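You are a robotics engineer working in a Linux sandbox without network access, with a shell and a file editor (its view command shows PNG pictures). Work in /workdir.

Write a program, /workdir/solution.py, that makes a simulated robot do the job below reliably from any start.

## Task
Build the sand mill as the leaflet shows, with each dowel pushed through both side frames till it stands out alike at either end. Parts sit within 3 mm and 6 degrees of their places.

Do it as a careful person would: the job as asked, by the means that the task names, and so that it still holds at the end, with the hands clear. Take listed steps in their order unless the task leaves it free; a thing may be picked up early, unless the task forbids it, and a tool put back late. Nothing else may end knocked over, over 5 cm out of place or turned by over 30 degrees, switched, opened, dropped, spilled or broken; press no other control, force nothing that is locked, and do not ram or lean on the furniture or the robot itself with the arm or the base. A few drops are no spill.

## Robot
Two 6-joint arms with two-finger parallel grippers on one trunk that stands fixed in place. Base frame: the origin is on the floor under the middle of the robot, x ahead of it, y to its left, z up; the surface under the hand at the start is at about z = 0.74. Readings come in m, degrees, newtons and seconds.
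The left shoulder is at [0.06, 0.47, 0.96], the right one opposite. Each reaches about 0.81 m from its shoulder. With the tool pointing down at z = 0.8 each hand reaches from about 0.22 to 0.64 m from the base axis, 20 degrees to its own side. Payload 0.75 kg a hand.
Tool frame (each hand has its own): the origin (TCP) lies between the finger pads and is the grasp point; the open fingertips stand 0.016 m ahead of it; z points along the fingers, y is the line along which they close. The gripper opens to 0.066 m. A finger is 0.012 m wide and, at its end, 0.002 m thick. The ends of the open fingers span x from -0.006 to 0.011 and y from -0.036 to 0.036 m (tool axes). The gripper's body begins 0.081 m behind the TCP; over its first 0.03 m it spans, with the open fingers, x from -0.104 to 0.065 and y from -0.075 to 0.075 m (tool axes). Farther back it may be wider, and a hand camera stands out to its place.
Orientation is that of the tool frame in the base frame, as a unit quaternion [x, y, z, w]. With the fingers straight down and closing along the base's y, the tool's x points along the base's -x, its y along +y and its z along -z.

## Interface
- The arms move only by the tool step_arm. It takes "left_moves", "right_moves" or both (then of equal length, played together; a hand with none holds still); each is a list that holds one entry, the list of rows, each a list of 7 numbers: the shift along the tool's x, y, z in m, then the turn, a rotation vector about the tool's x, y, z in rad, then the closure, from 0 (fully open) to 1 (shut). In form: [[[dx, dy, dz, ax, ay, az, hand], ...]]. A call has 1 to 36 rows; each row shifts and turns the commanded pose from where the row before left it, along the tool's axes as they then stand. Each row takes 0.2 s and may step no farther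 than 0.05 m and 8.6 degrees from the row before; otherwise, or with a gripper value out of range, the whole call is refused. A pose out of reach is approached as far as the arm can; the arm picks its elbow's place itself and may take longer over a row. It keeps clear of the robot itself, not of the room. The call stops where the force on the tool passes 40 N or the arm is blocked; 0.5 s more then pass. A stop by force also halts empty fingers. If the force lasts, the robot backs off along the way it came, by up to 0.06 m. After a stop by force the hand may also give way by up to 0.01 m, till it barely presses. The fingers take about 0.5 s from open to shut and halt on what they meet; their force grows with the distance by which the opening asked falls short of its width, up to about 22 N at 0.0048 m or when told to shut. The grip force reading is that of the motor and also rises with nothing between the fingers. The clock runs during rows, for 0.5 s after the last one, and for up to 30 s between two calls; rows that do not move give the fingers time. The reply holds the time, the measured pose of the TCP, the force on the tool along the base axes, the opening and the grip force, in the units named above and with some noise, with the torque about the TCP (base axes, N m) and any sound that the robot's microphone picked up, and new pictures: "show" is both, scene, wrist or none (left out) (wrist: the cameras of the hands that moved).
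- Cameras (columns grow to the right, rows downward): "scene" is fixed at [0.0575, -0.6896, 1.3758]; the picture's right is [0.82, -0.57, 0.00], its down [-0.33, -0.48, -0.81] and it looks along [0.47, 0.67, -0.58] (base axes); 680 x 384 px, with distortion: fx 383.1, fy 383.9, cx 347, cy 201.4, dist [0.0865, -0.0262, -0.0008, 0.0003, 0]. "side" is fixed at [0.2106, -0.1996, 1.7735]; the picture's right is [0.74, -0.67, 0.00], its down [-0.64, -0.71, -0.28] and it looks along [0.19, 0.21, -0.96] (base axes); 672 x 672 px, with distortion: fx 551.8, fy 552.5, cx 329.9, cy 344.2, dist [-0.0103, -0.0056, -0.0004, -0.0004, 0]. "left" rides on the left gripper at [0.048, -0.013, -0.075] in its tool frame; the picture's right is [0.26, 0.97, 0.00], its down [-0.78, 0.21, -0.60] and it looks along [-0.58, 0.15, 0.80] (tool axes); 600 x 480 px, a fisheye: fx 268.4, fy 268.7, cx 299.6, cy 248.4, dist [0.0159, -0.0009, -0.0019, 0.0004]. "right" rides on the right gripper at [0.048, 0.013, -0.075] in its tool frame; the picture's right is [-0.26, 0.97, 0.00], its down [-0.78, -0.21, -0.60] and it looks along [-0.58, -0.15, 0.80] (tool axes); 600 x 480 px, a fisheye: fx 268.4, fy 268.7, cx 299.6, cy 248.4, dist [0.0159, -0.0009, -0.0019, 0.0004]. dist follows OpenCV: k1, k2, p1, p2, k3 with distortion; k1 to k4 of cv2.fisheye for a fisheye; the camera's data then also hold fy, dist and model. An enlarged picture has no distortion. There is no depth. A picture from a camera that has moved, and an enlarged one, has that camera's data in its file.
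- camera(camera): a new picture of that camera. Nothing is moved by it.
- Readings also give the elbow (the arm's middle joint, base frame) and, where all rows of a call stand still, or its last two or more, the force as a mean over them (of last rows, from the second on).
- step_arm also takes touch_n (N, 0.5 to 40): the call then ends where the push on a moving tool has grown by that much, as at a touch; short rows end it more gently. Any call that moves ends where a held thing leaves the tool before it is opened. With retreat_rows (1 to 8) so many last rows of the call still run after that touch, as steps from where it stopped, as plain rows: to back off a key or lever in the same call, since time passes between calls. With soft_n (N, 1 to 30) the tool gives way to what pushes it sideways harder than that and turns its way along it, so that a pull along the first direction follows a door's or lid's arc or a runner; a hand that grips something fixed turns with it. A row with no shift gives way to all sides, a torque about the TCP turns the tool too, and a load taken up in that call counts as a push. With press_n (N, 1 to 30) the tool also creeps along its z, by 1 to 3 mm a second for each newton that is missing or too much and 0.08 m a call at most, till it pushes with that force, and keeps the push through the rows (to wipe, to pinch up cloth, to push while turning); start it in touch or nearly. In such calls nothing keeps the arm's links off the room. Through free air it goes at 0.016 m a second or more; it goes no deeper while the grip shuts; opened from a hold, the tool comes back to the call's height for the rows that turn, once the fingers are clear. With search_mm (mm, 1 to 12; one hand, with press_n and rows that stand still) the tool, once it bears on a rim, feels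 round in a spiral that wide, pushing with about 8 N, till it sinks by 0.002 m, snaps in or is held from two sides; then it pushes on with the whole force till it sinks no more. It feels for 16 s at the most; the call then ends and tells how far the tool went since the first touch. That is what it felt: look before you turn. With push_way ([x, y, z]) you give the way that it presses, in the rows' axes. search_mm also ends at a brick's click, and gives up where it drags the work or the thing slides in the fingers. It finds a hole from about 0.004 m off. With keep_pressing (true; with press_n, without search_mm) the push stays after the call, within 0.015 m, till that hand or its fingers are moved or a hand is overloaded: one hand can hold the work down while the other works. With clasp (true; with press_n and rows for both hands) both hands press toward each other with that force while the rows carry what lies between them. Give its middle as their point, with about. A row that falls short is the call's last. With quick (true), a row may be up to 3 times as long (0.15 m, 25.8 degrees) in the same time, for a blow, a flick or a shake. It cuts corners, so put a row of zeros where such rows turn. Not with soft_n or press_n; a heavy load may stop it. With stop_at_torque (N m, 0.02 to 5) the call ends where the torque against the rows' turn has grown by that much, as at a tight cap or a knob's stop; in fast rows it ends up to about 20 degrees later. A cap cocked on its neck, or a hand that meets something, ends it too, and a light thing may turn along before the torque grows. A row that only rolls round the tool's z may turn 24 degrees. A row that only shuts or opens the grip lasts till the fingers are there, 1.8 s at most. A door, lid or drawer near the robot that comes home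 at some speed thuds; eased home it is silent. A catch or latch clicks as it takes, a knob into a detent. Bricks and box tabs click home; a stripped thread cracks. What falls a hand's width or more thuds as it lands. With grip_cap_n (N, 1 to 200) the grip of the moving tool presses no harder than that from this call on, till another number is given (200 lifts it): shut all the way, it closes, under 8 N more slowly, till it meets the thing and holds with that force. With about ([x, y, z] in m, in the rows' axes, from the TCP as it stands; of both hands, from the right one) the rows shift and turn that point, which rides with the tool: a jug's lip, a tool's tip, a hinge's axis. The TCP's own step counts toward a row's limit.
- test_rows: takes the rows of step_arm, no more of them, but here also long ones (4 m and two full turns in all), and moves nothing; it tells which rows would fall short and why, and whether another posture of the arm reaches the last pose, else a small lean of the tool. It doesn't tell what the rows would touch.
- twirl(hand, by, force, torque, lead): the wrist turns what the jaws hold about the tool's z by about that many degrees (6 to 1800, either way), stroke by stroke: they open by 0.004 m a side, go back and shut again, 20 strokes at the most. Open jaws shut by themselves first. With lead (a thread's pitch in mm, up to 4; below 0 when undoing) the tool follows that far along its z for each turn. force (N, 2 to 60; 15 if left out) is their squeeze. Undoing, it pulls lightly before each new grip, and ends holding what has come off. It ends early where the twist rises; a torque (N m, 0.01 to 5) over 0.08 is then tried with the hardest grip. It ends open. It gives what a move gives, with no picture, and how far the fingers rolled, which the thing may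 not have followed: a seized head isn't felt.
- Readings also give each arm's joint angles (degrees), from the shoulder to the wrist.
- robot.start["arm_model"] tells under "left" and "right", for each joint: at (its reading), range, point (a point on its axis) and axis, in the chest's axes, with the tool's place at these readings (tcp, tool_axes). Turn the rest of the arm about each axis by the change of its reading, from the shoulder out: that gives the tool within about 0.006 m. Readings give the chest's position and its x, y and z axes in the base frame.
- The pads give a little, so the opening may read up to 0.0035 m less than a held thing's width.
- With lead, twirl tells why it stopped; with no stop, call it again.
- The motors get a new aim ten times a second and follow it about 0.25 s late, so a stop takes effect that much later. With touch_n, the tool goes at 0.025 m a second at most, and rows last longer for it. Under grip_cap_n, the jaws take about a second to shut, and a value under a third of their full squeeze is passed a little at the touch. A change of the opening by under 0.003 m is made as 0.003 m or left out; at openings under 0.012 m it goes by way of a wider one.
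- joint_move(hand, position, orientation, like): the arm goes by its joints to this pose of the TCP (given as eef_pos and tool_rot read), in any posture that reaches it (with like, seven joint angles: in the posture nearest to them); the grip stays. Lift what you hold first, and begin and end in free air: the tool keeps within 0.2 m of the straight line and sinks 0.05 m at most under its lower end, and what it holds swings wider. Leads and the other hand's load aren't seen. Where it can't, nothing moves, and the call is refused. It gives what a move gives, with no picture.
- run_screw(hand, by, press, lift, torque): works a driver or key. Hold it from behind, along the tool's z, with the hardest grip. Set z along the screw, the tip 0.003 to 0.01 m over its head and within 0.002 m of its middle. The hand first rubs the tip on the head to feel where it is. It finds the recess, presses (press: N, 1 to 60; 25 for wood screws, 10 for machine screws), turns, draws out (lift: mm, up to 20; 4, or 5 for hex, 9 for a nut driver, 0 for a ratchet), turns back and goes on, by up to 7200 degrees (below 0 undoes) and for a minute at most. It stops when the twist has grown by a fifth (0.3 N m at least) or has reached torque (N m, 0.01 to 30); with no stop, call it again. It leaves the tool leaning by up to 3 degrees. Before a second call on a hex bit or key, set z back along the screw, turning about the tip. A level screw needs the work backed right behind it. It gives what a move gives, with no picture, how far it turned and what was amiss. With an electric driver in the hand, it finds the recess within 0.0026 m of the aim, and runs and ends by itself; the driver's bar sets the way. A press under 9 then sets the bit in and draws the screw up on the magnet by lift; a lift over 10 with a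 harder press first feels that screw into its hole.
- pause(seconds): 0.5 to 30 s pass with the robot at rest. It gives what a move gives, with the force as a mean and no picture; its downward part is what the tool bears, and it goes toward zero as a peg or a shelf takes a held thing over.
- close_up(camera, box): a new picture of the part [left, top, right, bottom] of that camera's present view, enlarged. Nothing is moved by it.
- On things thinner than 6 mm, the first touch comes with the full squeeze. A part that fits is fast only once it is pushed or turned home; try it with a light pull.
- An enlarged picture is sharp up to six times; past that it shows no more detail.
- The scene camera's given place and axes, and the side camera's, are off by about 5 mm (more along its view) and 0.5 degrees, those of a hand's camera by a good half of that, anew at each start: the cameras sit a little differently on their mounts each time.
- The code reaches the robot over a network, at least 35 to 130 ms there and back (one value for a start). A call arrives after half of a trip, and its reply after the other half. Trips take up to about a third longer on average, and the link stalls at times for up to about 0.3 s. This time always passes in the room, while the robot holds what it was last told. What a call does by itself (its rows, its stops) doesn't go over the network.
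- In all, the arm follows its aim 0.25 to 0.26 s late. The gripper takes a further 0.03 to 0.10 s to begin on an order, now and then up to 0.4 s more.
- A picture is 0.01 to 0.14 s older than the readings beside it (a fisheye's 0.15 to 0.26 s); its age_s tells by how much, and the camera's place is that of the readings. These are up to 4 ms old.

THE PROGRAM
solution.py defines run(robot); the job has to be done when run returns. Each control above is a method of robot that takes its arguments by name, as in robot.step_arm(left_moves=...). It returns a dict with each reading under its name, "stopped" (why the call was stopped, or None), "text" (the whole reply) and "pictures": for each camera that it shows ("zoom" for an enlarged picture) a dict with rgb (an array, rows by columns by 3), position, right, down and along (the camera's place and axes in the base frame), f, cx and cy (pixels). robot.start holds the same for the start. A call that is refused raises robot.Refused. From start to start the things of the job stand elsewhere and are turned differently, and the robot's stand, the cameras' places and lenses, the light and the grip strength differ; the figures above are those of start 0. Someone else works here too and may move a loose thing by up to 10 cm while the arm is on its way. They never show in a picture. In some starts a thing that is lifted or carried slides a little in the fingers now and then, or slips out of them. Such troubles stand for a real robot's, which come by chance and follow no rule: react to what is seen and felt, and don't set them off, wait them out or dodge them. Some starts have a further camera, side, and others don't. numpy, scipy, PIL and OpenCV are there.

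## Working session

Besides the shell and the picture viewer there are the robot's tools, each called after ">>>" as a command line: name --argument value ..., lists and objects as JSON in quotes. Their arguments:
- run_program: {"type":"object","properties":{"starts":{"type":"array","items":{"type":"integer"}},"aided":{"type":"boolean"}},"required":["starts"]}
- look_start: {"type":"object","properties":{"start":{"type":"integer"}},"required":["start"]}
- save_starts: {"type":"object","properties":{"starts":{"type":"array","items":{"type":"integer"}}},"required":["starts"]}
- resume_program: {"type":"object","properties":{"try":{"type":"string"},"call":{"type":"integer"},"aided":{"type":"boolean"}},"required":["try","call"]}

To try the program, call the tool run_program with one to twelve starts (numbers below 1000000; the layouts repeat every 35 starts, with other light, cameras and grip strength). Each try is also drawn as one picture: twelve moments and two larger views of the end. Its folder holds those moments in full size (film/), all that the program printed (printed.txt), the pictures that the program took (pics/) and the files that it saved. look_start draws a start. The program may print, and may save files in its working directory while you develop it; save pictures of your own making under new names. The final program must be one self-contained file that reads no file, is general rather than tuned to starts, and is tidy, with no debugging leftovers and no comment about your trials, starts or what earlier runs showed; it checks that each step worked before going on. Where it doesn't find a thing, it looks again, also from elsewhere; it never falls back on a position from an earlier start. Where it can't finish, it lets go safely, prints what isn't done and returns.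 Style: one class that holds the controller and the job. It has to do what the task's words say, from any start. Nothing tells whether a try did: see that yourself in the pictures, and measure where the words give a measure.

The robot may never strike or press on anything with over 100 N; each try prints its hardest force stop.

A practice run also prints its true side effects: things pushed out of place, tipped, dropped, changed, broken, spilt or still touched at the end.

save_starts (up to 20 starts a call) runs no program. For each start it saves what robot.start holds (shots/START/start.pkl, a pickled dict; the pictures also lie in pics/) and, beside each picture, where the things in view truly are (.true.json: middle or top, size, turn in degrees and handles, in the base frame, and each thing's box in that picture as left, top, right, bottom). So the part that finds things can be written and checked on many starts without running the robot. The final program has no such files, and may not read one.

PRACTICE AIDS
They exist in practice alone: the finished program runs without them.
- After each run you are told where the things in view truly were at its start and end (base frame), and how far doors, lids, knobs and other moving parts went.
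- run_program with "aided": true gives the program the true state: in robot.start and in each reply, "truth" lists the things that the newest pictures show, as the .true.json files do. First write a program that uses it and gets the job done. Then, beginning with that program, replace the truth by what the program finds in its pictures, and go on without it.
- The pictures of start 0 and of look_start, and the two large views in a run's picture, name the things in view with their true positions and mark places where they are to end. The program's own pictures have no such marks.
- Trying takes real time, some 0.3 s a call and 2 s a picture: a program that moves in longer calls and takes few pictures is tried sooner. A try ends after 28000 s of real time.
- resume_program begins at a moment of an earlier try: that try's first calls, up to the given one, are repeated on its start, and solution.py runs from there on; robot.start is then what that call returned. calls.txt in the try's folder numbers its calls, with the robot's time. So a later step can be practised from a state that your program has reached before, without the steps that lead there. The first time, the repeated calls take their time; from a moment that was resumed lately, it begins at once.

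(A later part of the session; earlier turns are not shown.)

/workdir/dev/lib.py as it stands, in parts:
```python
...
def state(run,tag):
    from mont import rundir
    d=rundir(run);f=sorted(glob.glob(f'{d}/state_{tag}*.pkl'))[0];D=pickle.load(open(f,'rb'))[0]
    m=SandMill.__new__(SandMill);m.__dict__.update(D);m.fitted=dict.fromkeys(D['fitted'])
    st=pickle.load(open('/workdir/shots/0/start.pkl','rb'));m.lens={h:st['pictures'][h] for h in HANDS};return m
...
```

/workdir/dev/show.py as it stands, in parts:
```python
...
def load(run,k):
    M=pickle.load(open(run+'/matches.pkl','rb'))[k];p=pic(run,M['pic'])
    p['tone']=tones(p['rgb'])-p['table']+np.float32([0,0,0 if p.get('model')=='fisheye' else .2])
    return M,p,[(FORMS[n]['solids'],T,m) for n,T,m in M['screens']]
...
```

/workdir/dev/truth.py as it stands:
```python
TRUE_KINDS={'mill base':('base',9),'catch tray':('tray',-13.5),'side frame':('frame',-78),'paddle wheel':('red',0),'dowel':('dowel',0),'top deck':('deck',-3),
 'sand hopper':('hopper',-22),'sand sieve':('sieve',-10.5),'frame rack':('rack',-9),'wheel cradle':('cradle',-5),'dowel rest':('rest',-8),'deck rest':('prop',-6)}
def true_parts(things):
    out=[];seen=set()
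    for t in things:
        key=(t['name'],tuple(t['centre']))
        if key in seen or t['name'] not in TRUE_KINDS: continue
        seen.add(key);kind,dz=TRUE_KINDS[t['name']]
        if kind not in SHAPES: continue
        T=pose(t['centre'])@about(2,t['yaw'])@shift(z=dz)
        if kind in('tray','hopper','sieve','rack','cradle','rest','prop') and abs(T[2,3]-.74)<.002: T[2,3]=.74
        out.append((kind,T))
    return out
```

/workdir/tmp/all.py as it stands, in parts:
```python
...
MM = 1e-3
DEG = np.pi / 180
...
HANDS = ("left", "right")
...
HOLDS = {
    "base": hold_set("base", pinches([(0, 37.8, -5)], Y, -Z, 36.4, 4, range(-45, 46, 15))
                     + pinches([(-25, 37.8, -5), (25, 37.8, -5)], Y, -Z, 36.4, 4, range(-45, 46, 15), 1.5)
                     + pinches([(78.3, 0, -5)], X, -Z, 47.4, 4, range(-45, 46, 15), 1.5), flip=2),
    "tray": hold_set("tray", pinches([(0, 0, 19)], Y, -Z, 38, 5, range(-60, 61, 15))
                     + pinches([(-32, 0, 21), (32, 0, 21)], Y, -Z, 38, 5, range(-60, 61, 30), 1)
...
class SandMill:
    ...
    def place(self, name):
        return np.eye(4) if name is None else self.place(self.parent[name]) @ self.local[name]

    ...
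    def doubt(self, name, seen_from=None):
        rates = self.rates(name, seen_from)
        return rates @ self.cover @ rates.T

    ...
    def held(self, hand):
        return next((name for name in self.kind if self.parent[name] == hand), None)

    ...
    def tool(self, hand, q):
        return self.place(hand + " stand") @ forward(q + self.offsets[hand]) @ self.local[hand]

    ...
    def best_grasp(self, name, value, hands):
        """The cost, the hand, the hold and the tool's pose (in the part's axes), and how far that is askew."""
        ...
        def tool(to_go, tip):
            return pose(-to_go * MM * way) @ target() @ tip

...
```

```bash
cd /workdir; export OMP_NUM_THREADS=1 OPENBLAS_NUM_THREADS=1; cat > tmp/fs.py <<'E'
exec(open('/workdir/dev/lib.py').read())
np.set_printoptions(precision=0)
a=state('039:36','656_');S=pickle.load(open('runs/039_start36/servo.pkl','rb'))
for r in S:
    if 658<r['n']<678: print(r['n'],r['hand'],r['load'],r['by'],a.tool(r['hand'],r['q0'])[:3,3]/MM,a.tool(r['hand'],r['q1'])[:3,3]/MM)
E
python3 tmp/fs.py; cat src/h_site.py; sed -n 120,145p src/d_arm.py; ls runs/039_start36/film | head -20
```

```text
660 left red set_opening [355.  43. 885.] [355.  43. 885.]
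661 right dowel 3 send [369. -50. 854.] [369. -50. 854.]
662 right dowel 3 line [369. -50. 854.] [368. -72. 855.]
663 left red line [350.  39. 885.] [349.  38. 975.]
664 left red go [349.  38. 975.] [ 368.   95. 1019.]
665 left red go [ 368.   95. 1019.] [ 373.  158. 1059.]
666 left red go [ 373.  158. 1059.] [316. 201. 836.]
668 left red line [316. 201. 836.] [315. 202. 811.]
669 left red line [315. 202. 811.] [316. 201. 806.]
670 left None set_opening [316. 201. 806.] [316. 201. 806.]
671 left None line [316. 201. 806.] [316. 203. 856.]
674 right dowel 3 go [366. -69. 856.] [ 401. -160.  865.]
675 right dowel 3 go [ 401. -160.  865.] [ 480. -281.  909.]
676 right dowel 3 go [ 480. -281.  909.] [ 587. -492.  810.]

    # ------------------------------------------------------------ the building site

    def at_hand(self, wheel, hand):
        """Whether that hand can pick the wheel up by its discs, as it has to be held in the mill."""
        value = {hand: np.where(np.arange(len(HOLDS[wheel]["cost"])) == 0, 0, np.inf)}
        return self.best_grasp(wheel, value, [hand])[0] < 5

    def push_plan(self, site, hole, hands, boxes):
        """The best way to push a dowel into that hole with the base at that pose, while the other hand braces:
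        the cost, the pushing hand, the way that it pushes, and the room that both hands need."""
        braces, openings, extra = BRACES["pin" in hole]
        best = (np.inf, None, None, [])
        for hand, turn in product(hands, about(2, [0, 180])):
            way = (site @ turn)[:3, 1]
            tools = site @ shift(HOLES[hole][0], 0, HOLES[hole][1]) @ turn @ about(1, range(0, 360, 15)) @ PUSHING
            costs = self.efforts(hand, tools, 10, 0, boxes, 0.1 * way)
            cost, tool = np.sort(costs)[:2].mean(), tools[costs.argmin()]
            if cost < best[0]:
                room = [shape for back in (0, 0.035, 0.07, 0.1) for shape in hand_shapes(hand, pose(-back * way) @ tool, 24)]
                tools = site @ turn @ shift(y=5) @ braces
                costs = self.efforts(OTHER[hand], tools, openings - SLACK, extra, joined(boxes, boxes_of(room)), 0 * Z)
                room += hand_shapes(OTHER[hand], tools[costs.argmin()], openings[costs.argmin()])
                best = min(best, (cost + np.sort(costs)[:2].mean() / 2, hand, way, room), key=lambda plan: plan[0])
        return best

    def site_cost(self, site, holder, boxes, limit):
        """How hard the dowels are to put in with the base at that pose, and the room that the hands need for it."""
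        total, room = 0, []
        for hole, (x, z) in HOLES.items():
            cost, _, _, shapes = self.push_plan(site, hole, [OTHER[holder]] if "axle" in hole else HANDS, boxes)
            if "axle" in hole:
                tools = site @ shift(x, 0, z) @ symmetries("red") @ HOLDS["red"]["tool"][0]
                cost += np.sort(self.efforts(holder, tools, 38, 0, boxes, 0.1 * Z))[:2].mean()
            total, room = total + cost, room + shapes
            if total > limit:
                break
        return total, room

    def choose_site(self):
        """The pose for the base at which both hands can work well, with the least to be moved out of the way."""
        x, y, turn = np.meshgrid(np.arange(280, 481, 15), np.arange(-180, 181, 15), np.arange(0, 360, 15))
        sites = np.concatenate([self.place("base") @ about(2, [0, 180]),
                                shift(x.ravel(), y.ravel(), TABLE_TOP / MM + 18) @ about(2, turn.ravel())])
        fixed = self.things(["base", *self.standing()])
        rim = apply(sites, np.array([(x, y, -12) for x in range(-100, 101, 25) for y in (-55, 0, 55)]) * MM)
        gap = box_gaps(rim, boxes_of(fixed)).min(1)
        extra = 3 + 3 * np.maximum(1 - gap / 0.06, 0) ** 2
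        extra[:2] -= 3
        extra[2:][((gap < 0.015) | ~within(self.table, rim, 0.005).all(1))[2:]] = np.inf
        for name in self.standing():
            extra += 1.5 * (box_gaps(rim, boxes_of([(SHAPES[name], self.place(name))])).min(1) < 0.04)
        sites, extra = sites[np.isfinite(extra)], extra[np.isfinite(extra)]

        def ease(hand, hole, tools):
            tools = (sites @ shift(HOLES[hole][0], 0, HOLES[hole][1]))[:, None] @ tools
            return (strain(self.joints(hand, tools)) + 0.6 * (1 + tools[..., 2, 2])).min(1)

        ends = (about(2, [[0], [180]]) @ about(1, range(-45, 46, 15)) @ PUSHING).reshape(-1, 4, 4)
        tops = (about(2, [[0], [180]]) @ about(1, range(-20, 21, 20)) @ HOLDS["red"]["tool"][0]).reshape(-1, 4, 4)
        extra = np.array([extra + sum(2 * (not self.at_hand(wheel, holder)) for wheel in WHEELS) for holder in HANDS])
        bounds = extra + [sum(ease(holder, hole, tops) + ease(OTHER[holder], hole, ends) for hole in ("low axle", "high axle"))
                          for holder in HANDS]
        best, tried = (np.inf, None, None, None), 0
        for h, k in zip(*np.unravel_index(np.argsort(bounds, None), bounds.shape)):
            if bounds[h, k] + 0.7 > best[0] or (tried > 300 and np.isfinite(best[0])):
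                break
            mill = [(SHAPES["base"], sites[k]), *((SHAPES["frame"], sites[k] @ shift(y=y)) for y in (-25, 25))]
            poses, sizes = boxes_of([(SHAPES[self.kind[name]], self.place(name)) for name in self.kind
                                     if name not in ("base", *self.standing(), *NAMES["frame"])] + [(FURNITURE, np.eye(4))])
            boxes = joined((poses, sizes + 8 * MM * (sizes > 0)), boxes_of(mill))
            cost, room = self.site_cost(sites[k], HANDS[h], boxes, best[0] - extra[h, k])
            tried += 1
            if cost + extra[h, k] < best[0]:
                best = (cost + extra[h, k], sites[k], HANDS[h], room)
        say('SITE',round(best[0],1),best[1] is not None and mmdeg(best[1])[[0,1,5]],best[2],'tried',tried,'of',np.isfinite(bounds).sum())
        if best[1] is None:
            raise Setback("there is no room to build the mill")
        _, self.site, self.holder, room = best
        self.reserved = [*room, (SITE, self.site)]
        self.orient_base(self.site)

    def clear_site(self):
        """Moves the parts aside that stand where the mill or the hands will be."""
        for name in self.standing():
            if box_gaps(apply(self.place(name), SHAPES[name]["points"]), boxes_of(self.reserved)).min() < 0.01:
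                self.put_aside(name, self.holder if name in WHEELS else None)

    def place_base(self):
        for _ in range(4):
            if self.parent["base"] is None:
                self.choose_site()
                self.clear_site()
                if np.allclose(self.site, self.place("base"), atol=0.01):
                    return
                self.review()
                self.clear_site()
            x, y, turn = np.array(np.meshgrid((0, -8, 8), (0, -8, 8), (0, -5, 5))).reshape(3, -1)
            self.move("base", self.site @ shift(x, y) @ about(2, turn), 0.3 * (np.abs(x) + np.abs(y) + np.abs(turn)))
        raise Setback("the base doesn't come to a good place")


def box_gaps(points, boxes):
    """The distance of each point from the nearest of the boxes (negative inside)."""
    poses, sizes = boxes
    flat = points.reshape(-1, 3).astype(np.float32)
    low, high = flat.min(0), flat.max(0)
    reach = (np.abs(poses[:, :3, :3]) @ sizes[:, :3, None])[..., 0] + 0.08
    near = ((poses[:, :3, 3] + reach > low) & (poses[:, :3, 3] - reach < high)).all(1)
    gaps = np.full(len(flat), 0.08, np.float32)
    for back, (a, b, c, radius) in zip(inv(poses[near]).astype(np.float32), sizes[near].astype(np.float32)):
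        x, y, z = np.abs(back[:3, :3] @ flat.T + back[:3, 3:])
        x, y, z = x - (a - radius), y - (b - radius), z - c
        side = np.hypot(np.maximum(x, 0), np.maximum(y, 0)) + np.minimum(np.maximum(x, y), 0) - radius
        np.minimum(gaps, np.hypot(np.maximum(side, 0), np.maximum(z, 0)) + np.minimum(np.maximum(side, z), 0), gaps)
    return gaps.reshape(points.shape[:-1])


def boxes_of(shapes):
    return np.concatenate([T @ form["boxes"] for form, T in shapes]), np.concatenate([form["sizes"] for form, _ in shapes])


def joined(*boxes):
    return tuple(map(np.concatenate, zip(*boxes)))


00_0s.png
01_63s.png
02_110s.png
03_155s.png
04_244s.png
05_329s.png
06_459s.png
07_618s.png
08_736s.png
09_863s.png
10_1068s.png
11_1246s.png
```

```bash
cd /workdir; export OMP_NUM_THREADS=1 OPENBLAS_NUM_THREADS=1; cat > tmp/fs.py <<'E'
exec(open('/workdir/dev/lib.py').read())
np.set_printoptions(precision=1)
for s,n,name in((42,314,'dowel 4'),(44,502,'dowel 4'),(39,767,'dowel 3'),(37,230,'red')):
    m=state(f'039:{s}',f'{n}_');T=m.place(name);print(s,T[:3,3]/MM,T[:3,1],'sd',np.sqrt(np.diag(m.doubt(name)))/np.r_[[MM]*3,[DEG]*3],[m.held(h) for h in HANDS])
    H=HOLDS[m.kind[name]];val={h:np.zeros(len(H['cost'])) for h in HANDS};print('  any',m.best_grasp(name,val,HANDS)[:3])
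    for dz in(1,2):
        m.local[name][2,3]+=MM;print('  +',dz,m.best_grasp(name,val,HANDS)[:3])
print(HOLDS['dowel']['pad']/MM)
E
python3 tmp/fs.py | cut -c1-150 | head -24; sed -n 1,34p src/c_vision2.py; sed -n 1,58p src/f_sight2.py
```

```text
42 [ 568.4 -448.8  740.4] [0.8 0.6 0. ] sd [2.6 3.9 3.1 1.3 3.1 0.3] [None, None]
  any (inf, None, None)
  + 1 (inf, None, None)
  + 2 (np.float64(1.6241804024066209), 'right', np.int64(26))
44 [565.3 431.2 742.3] [-0.7  0.7 -0. ] sd [2.3 3.3 1.2 0.5 3.1 0.3] [None, None]
  any (inf, None, None)
  + 1 (np.float64(1.545466870312085), 'left', np.int64(26))
  + 2 (np.float64(1.0150003991645398), 'left', np.int64(26))
39 [620.6 -68.2 744.6] [0.5 0.8 0. ] sd [2.1 2.1 1.7 0.6 3.1 0.3] [None, None]
  any (inf, None, None)
  + 1 (inf, None, None)
  + 2 (np.float64(1.5379398115913938), 'right', np.int64(22))
37 [491.9 196.8 766.5] [-0.6  0.8  0. ] sd [2.4 2.9 0.8 0.4 0.4 0.4] ['tray', None]
  any (np.float64(0.00032882031259600096), 'left', np.int64(0))
  + 1 (np.float64(0.00032882031259600096), 'left', np.int64(0))
  + 2 (np.float64(0.00032882031259600096), 'left', np.int64(0))
[[ 3.5  0.   9.5]
 [ 3.5  0.  11. ]
 [ 3.5  0.  11. ]
 [ 3.5  0.  11. ]
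 [ 3.5  0.  11. ]
 [ 3.5  0.  11. ]
 [ 3.5  0.  11. ]
 [ 3.5  0.  11. ]


# ---------------------------------------------------------------- finding things

def lying(materials, *ways):
    """Poses on the table, each given as height, tilt about x, and how far either way its turn about z matters."""
    return [(shift(z=height) @ about(0, tilt), turn, materials) for height, tilt, turn in ways]


# In the order in which they are searched for. The first of each thing's poses is the one that it is laid out in.
WOODS = [WOOD, BROWN, BEECH, END_GRAIN]
RESTING = {
    "base": lying([TEAL], (18, 0, 90)), "prop": lying([BLUE], (0, 0, 90)), "rack": lying(WOODS, (0, 0, 90)),
    "hopper": lying([ORANGE], (0, 0, 0), (44, 180, 0), (17, 70, 180)),
    "sieve": lying([GREEN], (0, 0, 0), (21, 180, 0), (27, 90, 180)),
    "yellow": lying([YELLOW], (28, 0, 90), (20, 90, 0)), "red": lying([RED], (28, 0, 90), (20, 90, 0)),
    "rest": lying(WOODS, (0, 0, 90)), "cradle": lying(WOODS, (0, 0, 90)),
    "leaflet": lying(list(range(1, len(COLOURS))), (10, 0, 30)),
    "tray": lying([WHITE], (0, 0, 90), (27, 180, 90), (19, 90, 180)),
    "deck": lying([BLUE], (12, 0, 180), (0, 0, 180)) + lying(WOODS, (6, 180, 180)),
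    "frame": lying(WOODS, (18, 0, 180), (3, 90, 180), (3, -90, 180)),
    "dowel": lying(WOODS, (15, 0, 90), (5, 0, 90))}
# Holders are known by what they hold: its kind and the poses that it may have there.
LOADS = {"rack": [("frame", shift(0, y, 18) @ about(2, [0, 180])) for y in (-27, 27)],
         "rest": [("dowel", shift([x], 0, 15)) for x in (-66, -22, 22, 66)],
         "prop": [("deck", shift([0], 0, 12) @ about(2, [0, 180]))]}
# What a thing's colours leave open.
VARIANTS = {"leaflet": shift(y=[-90, -60, -30, 0, 30, 60, 90]), **dict.fromkeys(WHEELS, about(1, [0, 15, 30]))}
NAMES = {"frame": ["frame 1", "frame 2"], "dowel": ["dowel 1", "dowel 2", "dowel 3", "dowel 4"]}
GROUND = np.stack(np.meshgrid(np.arange(0.1, 1.0, 0.008), np.arange(-0.8, 0.8, 0.008), TABLE_TOP, indexing="ij"), -1)[:, :, 0]
# The left hand's views of the table: x and y of the point looked at, the tool's tilt and its distance.
OVERVIEWS = ((345, 60, 5, 315), (640, 80, 36, 440), (640, 380, 36, 440), (345, 420, 5, 315))



    # ------------------------------------------------------------ searching

    def upright(self, T, mm, degrees):
        """A spread that is given in the room's axes, in those of a thing at that pose."""
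        change = adjoint(pose(turn=T[:3, :3].T))
        return change @ spread(mm, degrees) @ change.T

    def snap(self, hand):
        """A picture, kept together with the readings that go with it."""
        picture = self.develop(hand, self.robot.camera(camera=hand)["pictures"][hand])
        return dict(picture, reply=self.reply, eye=self.place(hand + " camera"))

    def revisit(self, views):
        """Goes through earlier pictures, with the arms thought back to where they were."""
        present = self.reply
        for view in views:
            self.take(view["reply"])
            view["eye"] = self.place(view["hand"] + " camera")
            view["tilt"] = np.sqrt(np.trace(self.doubt(view["hand"] + " camera")[3:, 3:]) / 2) / DEG + 0.5
            yield view
        self.take(present)

    def verify(self, views, kind, poses, beside, loose):
        """Fits a part's edges near each of these poses. For the best pose: the evidence, the pose, and each view's fit."""
        def fit_in(view, T):
            back, tilt, far = inv(view["eye"]), view["tilt"] + 2 * loose, 15 if kind == "leaflet" else 3
            screens = view["screens"] + [(form["solids"], back @ place, 0.3 * MM) for form, place in beside]
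            return fit(view, SHAPES[kind], back @ T, self.upright(T, np.add((far, far, 2), 2 * tilt), (tilt, tilt, 5)), screens)

        tried = [(T, [fit_in(view, T) for view in views]) for T in poses]
        evidence = [sum(map(support, fits)) for _, fits in tried]
        return max(evidence), *tried[np.argmax(evidence)]

    def seek(self, views, kind, loose=False):
        """Searches pictures for a thing, or for a holder with its load: as it is laid out or, if loose, lying any way.
        Gives the evidence, the pose, and what verify says of each part."""
        members, best = LOADS.get(kind, [(kind, VARIANTS.get(kind, np.eye(4)[None]))]), (0, None, None)
        for rest, turn, materials in RESTING[kind][:None if loose else 1]:
            for view in self.revisit(views):
                view["screens"] = self.screens(view["hand"], view["eye"])
                alike = [(SHAPES[other]["solids"], inv(view["eye"]) @ self.place(name), 3 * MM)
                         for name, other in self.kind.items() if {*RESTING[other][0][2]} & {*materials}]
                colour, taken = suits(view, materials) - 0.4, covered(view, view["screens"])
                view["colour"] = np.where(covered(view, alike) | off_table(view, self.table), 0,
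                                          np.where(taken, colour.clip(0), colour))
                view["table"] = np.where(taken, 0, 0.4 * (suits(view, [TABLE]) - 0.6))
            shapes = [(SHAPES[part], rest @ poses[0]) for part, poses in LOADS.get(kind, ())] + [(SHAPES[kind], rest)]
            for merit, T in sightings(views, shapes, turn, self.table, self.obstacles(), self.dice):
                placed = [(form, T @ local) for form, local in shapes]
                checks = [self.verify(views, part, T @ rest @ poses, placed[:k] + placed[k + 1:], loose)
                          for k, (part, poses) in enumerate(members)]
                evidence = merit * sum(max(check[0], 0) for check in checks)
                say('   sighting',kind,'%.1f m%.2f'%(evidence,merit),mmdeg(T)[[0,1,5]],turn)
                if evidence > best[0]:
                    best = (evidence, T @ rest, checks)
        return best
```

```bash
cd /workdir && wc -l src/*.py && cat src/i_job.py
```

```text
    93 src/a_head.py
   222 src/b_shapes.py
   280 src/c_vision.py
   147 src/c_vision2.py
   180 src/d_arm.py
    93 src/d_holds.py
   248 src/e_core.py
   117 src/f_sight.py
   163 src/f_sight2.py
   159 src/g_plan.py
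   221 src/h_handle.py
   100 src/h_site.py
   443 src/i_job.py
   143 src/k_run.py
  2609 total

    # ------------------------------------------------------------ the job

    def across_frames(self, x, z):
        """The pose midway between the frames at a place of their outline, its y leading through both."""
        a, b = (apply(self.place(name), np.array([x, 0, z]) * MM) for name in self.frames)
        base = self.place("base")[:3, :3]
        y = unit(a - b) * np.sign((a - b) @ base[:, 1])
        ahead = unit(np.cross(y, base[:, 2]))
        return pose((a + b) / 2, np.column_stack([ahead, y, np.cross(ahead, y)]))

    def turn_costs(self, hand, goal, away):
        """The turns that leave the held part as it is, and how hard it is to set it in each."""
        name = self.held(hand)
        turns, short = symmetries(self.kind[name], 5), shift(y=-SHORT * (name in self.dowels))
        cost = self.efforts(hand, goal @ turns @ short @ inv(self.local[name]), self.opening[hand] + 1, 0,
                            self.obstacles(but=[name]), away)
        if np.isinf(cost.min()):
            self.hold[hand] = None
            raise Setback(f"the {name} lies badly in the fingers")
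        order = np.argsort(cost)[:np.isfinite(cost).sum()]
        return turns[order], cost[order]

    def offset(self, name, goal, way):
        """How far the part's leading end is beside its line into the goal, and how far it has to go."""
        points = SHAPES[self.kind[name]]["points"]
        ahead = points @ goal[:3, :3].T @ way
        points = points[ahead > ahead.max() - 13 * MM]
        rest = apply(goal, points) - apply(self.place(name), points)
        return norm(rest - np.outer(rest @ way, way)).max() / MM, (rest @ way).max() / MM

    def bring(self, hand, goal):
        """The pose of the tool at which the held part is at the goal."""
        return goal @ inv(self.local[self.held(hand)])

    def jostled(self, mm=0.7, lean=0.3):
        """Allows for the mill having given way to a touch: it slides, and its frames lean in their slots."""
        self.loosen("base", spread((mm, mm, 0.05), (0.03, 0.03, 0.4 * mm)))
        together, coupled = np.zeros(len(self.cover)), self.parent["deck"] == "base"
        for name in self.kind:
            if self.parent[name] == "base" and name != "tray":
                motion = np.r_[0, 0, 0, X] if name in self.frames else np.r_[-Y * self.local[name][2, 3], 0, 0, 0]
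                together[self.block[name]] = own = adjoint(inv(self.local[name])) @ motion * lean * DEG
                self.loosen(name, spread(0.1, 0.05) + np.outer(own, own) * (0.02 if coupled else 0.5))
        self.cover += np.outer(together, together)

    def line_up(self, hand, goal, way, distance, mates, mouth=None):
        """Brings the held part in line with the goal, that many millimetres before it, as both cameras see it."""
        name = self.held(hand)
        for _ in range(4):
            self.line(hand, self.bring(hand, pose(-distance * MM * way) @ goal()), 0.3)
            self.loosen(name, self.slip(name, 0.5, 1))
            before = self.offset(name, goal(), way)[0]
            if not any([self.look(eye, *mates, name, at=mouth)[-1] for eye in (OTHER[hand], hand)]):
                raise Setback(f"the {name} has slipped", name)
            say('   lined up',before,self.offset(name, goal(), way))
            if self.offset(name, goal(), way)[0] < 1.5:
                return

    def advance(self, hand, goal, depth, way=-Z):
        """Moves the held part that way to the goal; False if it is stopped. Around the mouth, which lies so many
        millimetres before the goal, it goes in small steps, and it enters only in line."""
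        name, stalls, waits = self.held(hand), 0, 0
        aside, left = self.offset(name, goal(), way)
        least = left
        while left > 1.2 and stalls < 3:
            wait = depth - 1 < left < depth + 6 and aside > 1.0 and waits < 6
            step = max(0, left - 14, min(left - 3, depth + 3) if left > depth - 4 else 0)
            to_go = max(left, depth + 2) if wait else step - 2 * stalls
            self.line(hand, self.bring(hand, pose(-to_go * MM * way) @ goal()), 0.12, to_go > depth - 2 and not stalls)
            aside, left = self.offset(name, goal(), way)
            waits, stalls, least = waits + wait, 0 if wait or least - left > 1 else stalls + 1, min(least, left)
            say('   advance %.1f -> %.1f aside %.1f'%(to_go,left,aside),self.reply[hand+'_ft_force'])
        return left < 3

    def enter(self, hand, goal, mates):
        """Brings the held dowel's tip into the hole of the nearer frame."""
        name, way = self.held(hand), goal()[:3, 1]
        for _ in range(5):
            self.line_up(hand, goal, way, 81, mates, apply(goal(), -0.028 * Y))
            self.advance(hand, lambda: goal() @ shift(y=-70.5), 5.5, way)
            self.jostled(0.7, 1.2)
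            self.loosen(name, self.slip(name, 0.5, 2))
            for eye in (OTHER[hand], hand):
                self.look(eye, *mates, name)
            say('   ENTERED',self.offset(name, goal(), way))
            if self.offset(name, goal(), way)[1] < 73.5:
                return
        raise Setback(f"the {name} doesn't find its hole")

    def near_lean(self, way):
        """How many degrees the frame that a push that way meets first leans with it."""
        near = min(self.frames, key=lambda name: self.place(name)[:3, 3] @ way)
        return self.lean(near) * np.sign(way @ self.place("base")[:3, 1])

    def back_up(self, hand, goal, reach, centre):
        """Holds a wheel firm with its hub against the nearer frame, that many millimetres off the middle: leaning
        with the push, the frame would clamp the dowel. It is centred a little high, since the frames lift easily."""
        wheel, way = self.held(hand), goal[:3, 1]
        for _ in range(3):
            rest = (goal - self.place(wheel))[:3, 3] + 0.6 * MM * Z
            aside = (rest - rest @ way * way) * centre
            along = (self.place("base") - self.place(wheel))[:3, 3] @ way - reach * MM
            tool = pose(aside + along * way) @ self.place(hand)
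            if norm(aside) < 0.9 * MM and abs(along) < 0.8 * MM:
                break
            self.line(hand, tool, 0.12, False)
        self.stand_firm(hand, tool)
        say('   backed',reach,np.round((inv(goal)@self.place(wheel))[:3,3]/MM,1))

    def feed(self, hand, goal, mates, end):
        """Pushes the held dowel on, a little at a time, till it has `end` millimetres to go. The hand only leads
        the dowel's rear end. Where it gets no farther, it circles as it goes, and so does a wheel in the other hand."""
        name, other, way = self.held(hand), OTHER[hand], goal()[:3, 1]
        wheel, turn = self.held(other), (inv(goal()) @ self.place(hand))[:3, :3]

        def to_go():
            return (goal() - self.place(name))[:3, 3] @ way / MM

        stalls, sag, reach = 0, np.zeros(3), HUB_REACH
        while to_go() > end:
            if stalls > 7:
                raise Setback(f"the {name} doesn't go through")
            before, radius = to_go(), (0, 1.2, 1.8, 2.4)[stalls % 4]
            hold = shift(y=-40) @ pose(turn=turn) @ pose(-apply(self.local[name], -0.04 * Y))
            if stalls:
                self.line(hand, goal() @ shift(y=-max(self.near_lean(way), 0) - 1 - to_go()) @ pose(-sag) @ hold, 0.12, False)
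            if wheel:
                reach = np.clip(reach + 0.5 * (self.near_lean(way) + 0.5), 1.5, 5)
                self.back_up(other, goal(), reach, before > 60 or stalls > 0)
            for _ in range(3):
                if to_go() < end - 1:
                    break
                if radius:
                    share = np.linspace(0, 1, 9)[1:]
                    x, z = radius * np.array([np.sin(7 * share), np.cos(7 * share)])
                    paths = {hand: goal() @ shift(x, 4 * share - to_go(), z) @ pose(-sag) @ hold}
                    if wheel and stalls > 1:
                        paths[other] = shift(z=2 * x * (1 - share)) @ self.place(other)
                    self.play(paths)
                else:
                    self.line(hand, goal() @ shift(y=3.5 - to_go()) @ pose(-sag) @ hold, 0.12, False)
                    rear = apply(inv(goal()) @ self.place(name), -0.04 * Y)
                    sag = np.clip(sag + 0.3 * rear * [1, 0, 1], -2 * MM, 2 * MM)
                say('   feed r%.1f'%radius,mmdeg(inv(goal())@self.place(name)@shift(y=-40))+[0,40,0,0,0,0],self.reply[hand+'_ft_force'],self.reply[other+'_ft_force'])
            self.jostled(0.7, 1.2)
            self.loosen(name, self.slip(name, 0.5, 2))
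            for eye in (other, hand):
                self.look(eye, *mates, name)
            say('   FED',mmdeg(inv(goal())@self.place(name)),wheel and np.round((inv(goal())@self.place(wheel))[:3,3]/MM,1),'lean %.1f'%self.near_lean(way),[round(self.lean(f),1) for f in self.frames],'base',mmdeg(self.place('base'))[[0,1,5]])
            stalls = stalls + 1 if to_go() > before - 3 else 0
            if to_go() < 58:
                self.fitted.update(dict.fromkeys(filter(None, (wheel, name)), goal))

    def seat(self, name, target, depth, mates, parent, force=4):
        """Sets a part straight down into its place, which it enters by that many millimetres."""
        away = (depth + 20) * MM * Z
        hand = self.fetch(name, self.worth(name, target()[None], away))
        turn = self.turn_costs(hand, target(), away)[0][0]
        tools = self.bring(hand, shift(z=[0, depth + 20]) @ target() @ turn)
        self.clear_for(hand, tools, None)
        self.go(hand, self.joints(hand, tools[1]))
        self.check_hold(hand)
        self.watch(OTHER[hand], apply(target(), SHAPES[self.kind[name]]["points"].mean(0) / 2), [name, *mates],
                   hand_shapes(hand, tools[0], self.opening[hand] + SLACK))
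        if self.look(OTHER[hand], *mates, name, close=True)[0] is False:
            raise Setback(f"the {mates[0]} isn't where it was", mates[0])
        for _ in range(3):
            self.line_up(hand, lambda: target() @ turn, -Z, depth + 6, mates)
            if self.advance(hand, lambda: target() @ turn, depth):
                self.press(hand, -force * Z)
            self.jostled()
            self.loosen(name, self.slip(name, 2, 1.5))
            for eye in (hand, OTHER[hand]):
                self.look(eye, *mates, name)
            if self.offset(name, target() @ turn, -Z)[1] < 3:
                break
            self.line(hand, shift(z=8) @ self.place(hand), 0.15, False)
        else:
            self.hold[hand] = None
            raise Setback(f"the {name} didn't go in")
        self.let_go(hand, parent, steady=target() @ turn if name in self.frames else None)
        self.fitted[name] = target
        self.jostled(0.7, 1.5)
        self.look(OTHER[hand], *mates, name, close=True)
        self.settle(name)

    def first_hold(self, name, target, away, hands):
        value = self.worth(name, target @ shift(y=[-SHORT, SHORT] if name in self.dowels else [0]), away, hands)
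        return {hand: np.where(np.arange(len(value[hand])) == 0, value[hand], np.inf) for hand in HANDS}

    def axle(self, dowel, hole, wheel):
        """Holds a wheel between the frames and pushes a dowel through all three."""
        def target():
            return self.across_frames(*HOLES[hole])

        holder, pusher, along = self.holder, OTHER[self.holder], 0.1 * target()[:3, 1]
        self.review()
        self.clear_site()
        if not self.at_hand(wheel, holder):
            self.put_aside(wheel, holder)
        self.fetch(dowel, self.first_hold(dowel, target(), along, [pusher]))
        self.fetch(wheel, self.first_hold(wheel, target(), 0.06 * Z, [holder]))
        rolls, roll_costs = self.turn_costs(pusher, target(), along)
        pushing = self.joints(pusher, self.bring(pusher, target() @ rolls @ shift(y=-30)))
        best = (np.inf,)
        for turn, cost in zip(*self.turn_costs(holder, target(), 0.06 * Z)):
            shapes = [s for tool in self.bring(holder, shift(z=[0, 40]) @ target() @ turn) for s in hand_shapes(holder, tool, 52)]
            gap = self.gaps(pusher, pushing, boxes_of(shapes), 11)
            total = cost + roll_costs + 3 * np.maximum(1 - gap / 0.04, 0) ** 2
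            if total.min() < best[0]:
                best = (total.min(), turn, rolls[total.argmin()], gap[total.argmin()])
        _, turn, roll, gap = best
        say('   pair',best[0],gap)
        self.go(pusher, self.joints(pusher, self.bring(pusher, target() @ roll @ shift(y=-110))))
        self.check_hold(pusher)
        self.go(holder, self.joints(holder, self.bring(holder, self.across_frames(0, 165) @ turn)))
        self.check_hold(holder)
        self.look(holder, "base", *self.frames)
        way = (target() @ roll)[:3, 1]

        def waiting():
            return pose(-MM * way) @ target() @ turn

        self.line_up(holder, waiting, -Z, 62, self.frames)
        self.advance(holder, lambda: shift(z=26) @ waiting(), 14)
        self.line(pusher, self.bring(pusher, target() @ roll @ shift(y=-88)), 0.3)
        self.loosen(wheel, self.slip(wheel, 1, 2))
        for eye in (pusher, holder):
            self.look(eye, *self.frames, wheel, at=self.place(wheel)[:3, 3])
        if not self.advance(holder, waiting, 40):
            raise Setback(f"the {wheel} wheel didn't go in")
        for _ in range(2):
            self.loosen(wheel, self.slip(wheel, 0.2, 1))
            self.look(holder, *self.frames, wheel)
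            self.back_up(holder, target() @ roll, HUB_REACH, True)
        say('   HOLDER gap',self.gaps(holder,self.q[holder],self.obstacles(but=[wheel]),self.opening[holder])/MM,'tool',mmdeg(inv(target())@self.place(holder)@shift(3.5,0,16)@about(0,180)),'lean',[round(self.lean(f),1) for f in self.frames])
        self.limit_grip(pusher, 4)
        self.enter(pusher, lambda: target() @ roll, self.frames)
        self.feed(pusher, lambda: target() @ roll, ["base", *self.frames], 27)
        self.let_go(holder, "base", 110)
        self.loosen(wheel, spread((1, 2, 1), (1, 15, 1)))
        self.brace(holder, way, dowel, self.sweep(pusher, way, 40))
        self.push_home(pusher, target, roll, ["base", *self.frames])
        self.settle()

    def sweep(self, hand, way, length):
        """The room that a hand needs to go on that way for so many millimetres."""
        return [shape for share in (0.5, 1)
                for shape in hand_shapes(hand, pose(share * length * MM * way) @ self.place(hand), 24)]

    def push_home(self, hand, target, roll, mates):
        """Pushes a dowel on till its tip is through the far frame, and the rest of the way with the fingertips."""
        name = self.held(hand)
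        self.feed(hand, lambda: target() @ roll, mates, 14)
        status(self)
        self.let_go(hand, "base", 25)
        self.limit_grip(hand, 200)
        self.jostled(0.7, 1)
        self.loosen(name, spread((0.3, 1.5, 0.3), 0.5))
        self.nudge(name, [hand], braced=True)

    def resume(self, dowel):
        """Takes hold again of a dowel that is only part of the way in, and pushes it home."""
        target = self.fitted[dowel]
        turns = symmetries("dowel", 5)
        turns = turns[turns[:, 1, 1] * self.off_centre(dowel) < 0]
        way, tools = (target() @ turns[0])[:3, 1], target() @ turns @ PUSHING
        costs = {hand: self.efforts(hand, tools, 10, 0, self.obstacles(but=[dowel]), abs(self.off_centre(dowel)) * MM * way)
                 for hand in HANDS}
        hand = min(HANDS, key=lambda h: costs[h].min())
        if np.isinf(costs[hand].min()):
            raise Setback(f"the end of the {dowel} is out of reach")
        roll = turns[costs[hand].argmin()]
        turn = nearest(symmetries("dowel", 5), inv(self.place(dowel)) @ target() @ roll)
        self.grip(hand, dowel, 0, turn @ HOLDS["dowel"]["tool"][0])
        self.brace(OTHER[hand], way, dowel, self.sweep(hand, way, abs(self.off_centre(dowel))))
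        self.push_home(hand, target, roll, ["base", *self.frames])

    def lean(self, frame):
        return (inv(self.place("base")) @ self.place(frame))[1, 2] / DEG

    def off_centre(self, dowel):
        return (inv(self.fitted[dowel]()) @ self.place(dowel))[1, 3] / MM

    def vagueness(self, name):
        """How far, in millimetres, a fitted part's ends may be from where they are thought to be in the mill."""
        kind = self.kind[name]
        scale = np.repeat([1, norm(SHAPES[kind]["points"]).max()], 3)
        if HOLDS[kind]["axis"] is not None:
            scale[3 + HOLDS[kind]["axis"]] = 0
        return np.sqrt((np.diag(self.doubt(name, "base")) * scale ** 2).max()) / MM

    def examine(self, *names):
        """Measures fitted parts against the base, from new places as long as one of them is in doubt."""
        for hand in HANDS:
            self.look(hand, "base", *names)
        for hand in HANDS * 2 + (None,):
            vague = [name for name in names if self.vagueness(name) > 0.8]
            say('   vague',[(n,round(self.vagueness(n),2)) for n in names])
            if not vague:
                return
            if hand is None:
                raise Setback(f"the {vague[0]} isn't where it was put", vague[0])
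            self.watch(hand, apply(self.place(vague[0]), SHAPES[self.kind[vague[0]]]["points"]).mean(0), ["base", *vague])
            self.look(hand, "base", *names, close=True)

    def brace_plan(self, hand, way, watched=None, keep_clear=()):
        """The cost, the tool's pose on the base, and the opening with which a hand would brace the mill."""
        base = self.place("base")
        tools, openings, cost = BRACES["deck" in self.fitted]
        tools = about(2, 180 * (way @ base[:3, 1] < 0)) @ tools
        beside = self.beside(way) @ base @ tools
        cost = self.efforts(hand, beside, openings - SLACK, cost, self.obstacles(more=keep_clear), 0 * Z)
        cost += 0.3 * np.nan_to_num(np.abs(self.joints(hand, beside) - self.q[hand]).max(1))
        for k in np.flatnonzero(np.isfinite(cost)) if watched else ():
            gap = self.gaps(hand, self.joints(hand, beside[k]), boxes_of(keep_clear), openings[k])
            cost[k] += 4 * max(1 - gap / 0.04, 0) ** 2 - 0.4 * self.insight(hand, beside[k], watched)
        return cost.min(), tools[cost.argmin()], openings[cost.argmin()]

    def beside(self, way):
        """The shift that takes bracing fingers clear of frames which lean that way."""
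        lean = max(self.lean(name) * np.sign(way @ self.place("base")[:3, 1]) for name in self.frames)
        return pose((5 * MM + 0.16 * DEG * (lean if "deck" in self.fitted else max(lean, 0))) * way)

    def brace(self, hand, way, watched=None, keep_clear=()):
        """Stands the frames upright and holds them against a push that way: leaning, they would clamp a dowel."""
        cost, tool, opening = self.brace_plan(hand, way, watched, keep_clear)
        if np.isinf(cost):
            raise Setback(f"the {hand} hand can't steady the frames")
        mates = [name for name in ("base", *self.frames, "deck") if name in self.fitted or name == "base"]
        if not watched:
            self.clear_for(hand, self.place("base") @ tool @ shift(z=[0, -45]), opening)
        self.set_opening(hand, opening)
        self.go(hand, self.joints(hand, self.beside(way) @ self.place("base") @ tool @ shift(z=-45)), not watched)
        self.look(hand, *mates)
        for back in (18, 0):
            self.line(hand, self.beside(way) @ self.place("base") @ tool @ shift(z=-back), 0.3)
        self.line(hand, self.place("base") @ tool, 0.1, False)
        self.stand_firm(hand, self.place("base") @ tool)
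        self.jostled(0.4, 2.5)
        for name in self.frames:
            if self.lean(name) * way @ self.place("base")[:3, 1] > 0:
                self.learn(self.rates(name, "base")[3:4], np.eye(1) / DEG ** 2, np.array([self.lean(name) / DEG]))
        self.look(hand, *mates)
        say('   braced',mmdeg(inv(self.place("base") @ tool)@self.place(hand)),'lean',[round(self.lean(f),1) for f in self.frames])

    def unbrace(self, hand, way):
        self.line(hand, pose(4 * MM * way) @ self.place(hand) @ shift(z=-3), 0.15)
        self.draw_back(hand, 45)
        self.jostled(0.3, 1.5)

    def nudge(self, dowel, hands=HANDS, braced=False):
        """Pushes a dowel by its end, with shut fingertips, till it stands out alike. Gripped, it would bind."""
        target, sign = self.fitted[dowel], -np.sign(self.off_centre(dowel))
        way, turns = sign * target()[:3, 1], symmetries("dowel", 5)
        tips = (turns[turns[:, 1, 1] * sign > 0, None] @ FINGERTIPS).reshape(-1, 4, 4)

        def tool(to_go, tip):
            return pose(-to_go * MM * way) @ target() @ tip

        def left():
            return -sign * self.off_centre(dowel)

        costs = {hand: self.efforts(hand, tool(0, tips), -SLACK, 0, self.obstacles(but=[dowel]), (left() + 15) * MM * way)
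                 + np.nan_to_num(np.abs(self.joints(hand, tool(0, tips)) - self.q[hand]).max(1)) * (4 if braced else 0.3)
                 for hand in hands}
        hand = min(hands, key=lambda h: costs[h].min())
        if np.isinf(costs[hand].min()):
            raise Setback(f"the end of the {dowel} is out of reach")
        tip, mates = tips[costs[hand].argmin()], ["base", *self.frames, dowel]
        self.set_opening(hand, 0)
        self.go(hand, self.joints(hand, tool(left() + 15, tip)), not braced)
        if not braced:
            self.brace(OTHER[hand], way, dowel, self.sweep(hand, way, left() + 15))
        for eye in (OTHER[hand], hand):
            self.look(eye, *mates, at=apply(self.place(dowel), np.zeros(3)) if eye != hand else None)
        self.trim(hand, tool(left() + 4, tip), 1.0)
        for _ in range(10):
            say('   nudge left',left(),mmdeg(inv(tool(left(),tip))@self.place(hand)),'lean',[round(self.lean(f),1) for f in self.frames],self.reply[hand+'_ft_force'])
            if left() < 0.7:
                break
            self.line(hand, tool(max(left() - 8, 0.25 * left() - 0.5), tip), 0.1, False)
            pushed = max((self.place(hand) - tool(left(), tip))[:3, 3] @ way, 0)
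            self.local[dowel] = inv(self.place("base")) @ pose(pushed * way) @ self.place(dowel)
            self.jostled(0.4, 0.7)
            self.loosen(dowel, spread((0.2, 1, 0.2), 0.2))
            for eye in (OTHER[hand], hand):
                self.look(eye, *mates)
        self.line(hand, tool(20, tip), 0.3)
        self.unbrace(OTHER[hand], way)

    def settle(self, *more):
        """Sees to it that the frames stand upright and the dowels stand out alike, and checks that the other
        parts sit in their places."""
        dowels = [name for name in self.dowels if name in self.fitted]
        names = [name for name in self.fitted if name in (*self.frames, *dowels, "deck", *more)]
        for _ in range(8):
            self.examine(*names)
            status(self)
            lean = max(map(self.lean, self.frames), key=abs) if {*NAMES["frame"]} <= {*names} else 0
            worst = max(dowels, key=lambda name: abs(self.off_centre(name)), default=None)
            if worst and abs(self.off_centre(worst)) > 18:
                self.resume(worst)
            elif abs(lean) > 1.3:
                way = np.sign(lean) * self.place("base")[:3, 1]
                hand = min(HANDS, key=lambda h: self.brace_plan(h, way)[0])
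                self.brace(hand, way)
                self.unbrace(hand, way)
            elif worst and abs(self.off_centre(worst)) > 1.7:
                self.nudge(worst)
            else:
                break
        else:
            raise Setback("the mill doesn't come straight")
        for name in more:
            off = inv(self.fitted[name]()) @ self.place(name)
            if name not in WHEELS and (norm(off[:3, 3]) > 2.8 * MM or off[2, 2] < np.cos(5 * DEG)):
                del self.fitted[name]
                raise Setback(f"the {name} doesn't sit in its place")

    def pin(self, dowel, hole):
        """Pushes a dowel through the tabs above the deck."""
        def target():
            return self.across_frames(*HOLES[hole])

        self.clear_site()
        _, hand, way, _ = self.push_plan(self.place("base"), hole, HANDS, self.obstacles(but=[dowel]))
        if hand is None:
            raise Setback(f"there is no room to push the {dowel} in")
        self.fetch(dowel, self.first_hold(dowel, target(), 0.1 * way, [hand]))
        rolls, costs = self.turn_costs(hand, target(), 0.1 * way)
        roll = rolls[np.argmin(costs + 10 * ((target() @ rolls)[:, :3, 1] @ way < 0))]
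        tools = self.bring(hand, target() @ roll @ shift(y=[0, -50, -100]))
        self.clear_for(hand, tools, None)
        self.go(hand, self.joints(hand, tools[2]))
        self.check_hold(hand)
        way = (target() @ roll)[:3, 1]
        self.brace(OTHER[hand], way, "deck", self.sweep(hand, way, 100))
        self.limit_grip(hand, 4)
        self.enter(hand, lambda: target() @ roll, ["deck", *self.frames])
        self.push_home(hand, target, roll, ["base", "deck", *self.frames])
        self.settle()
```

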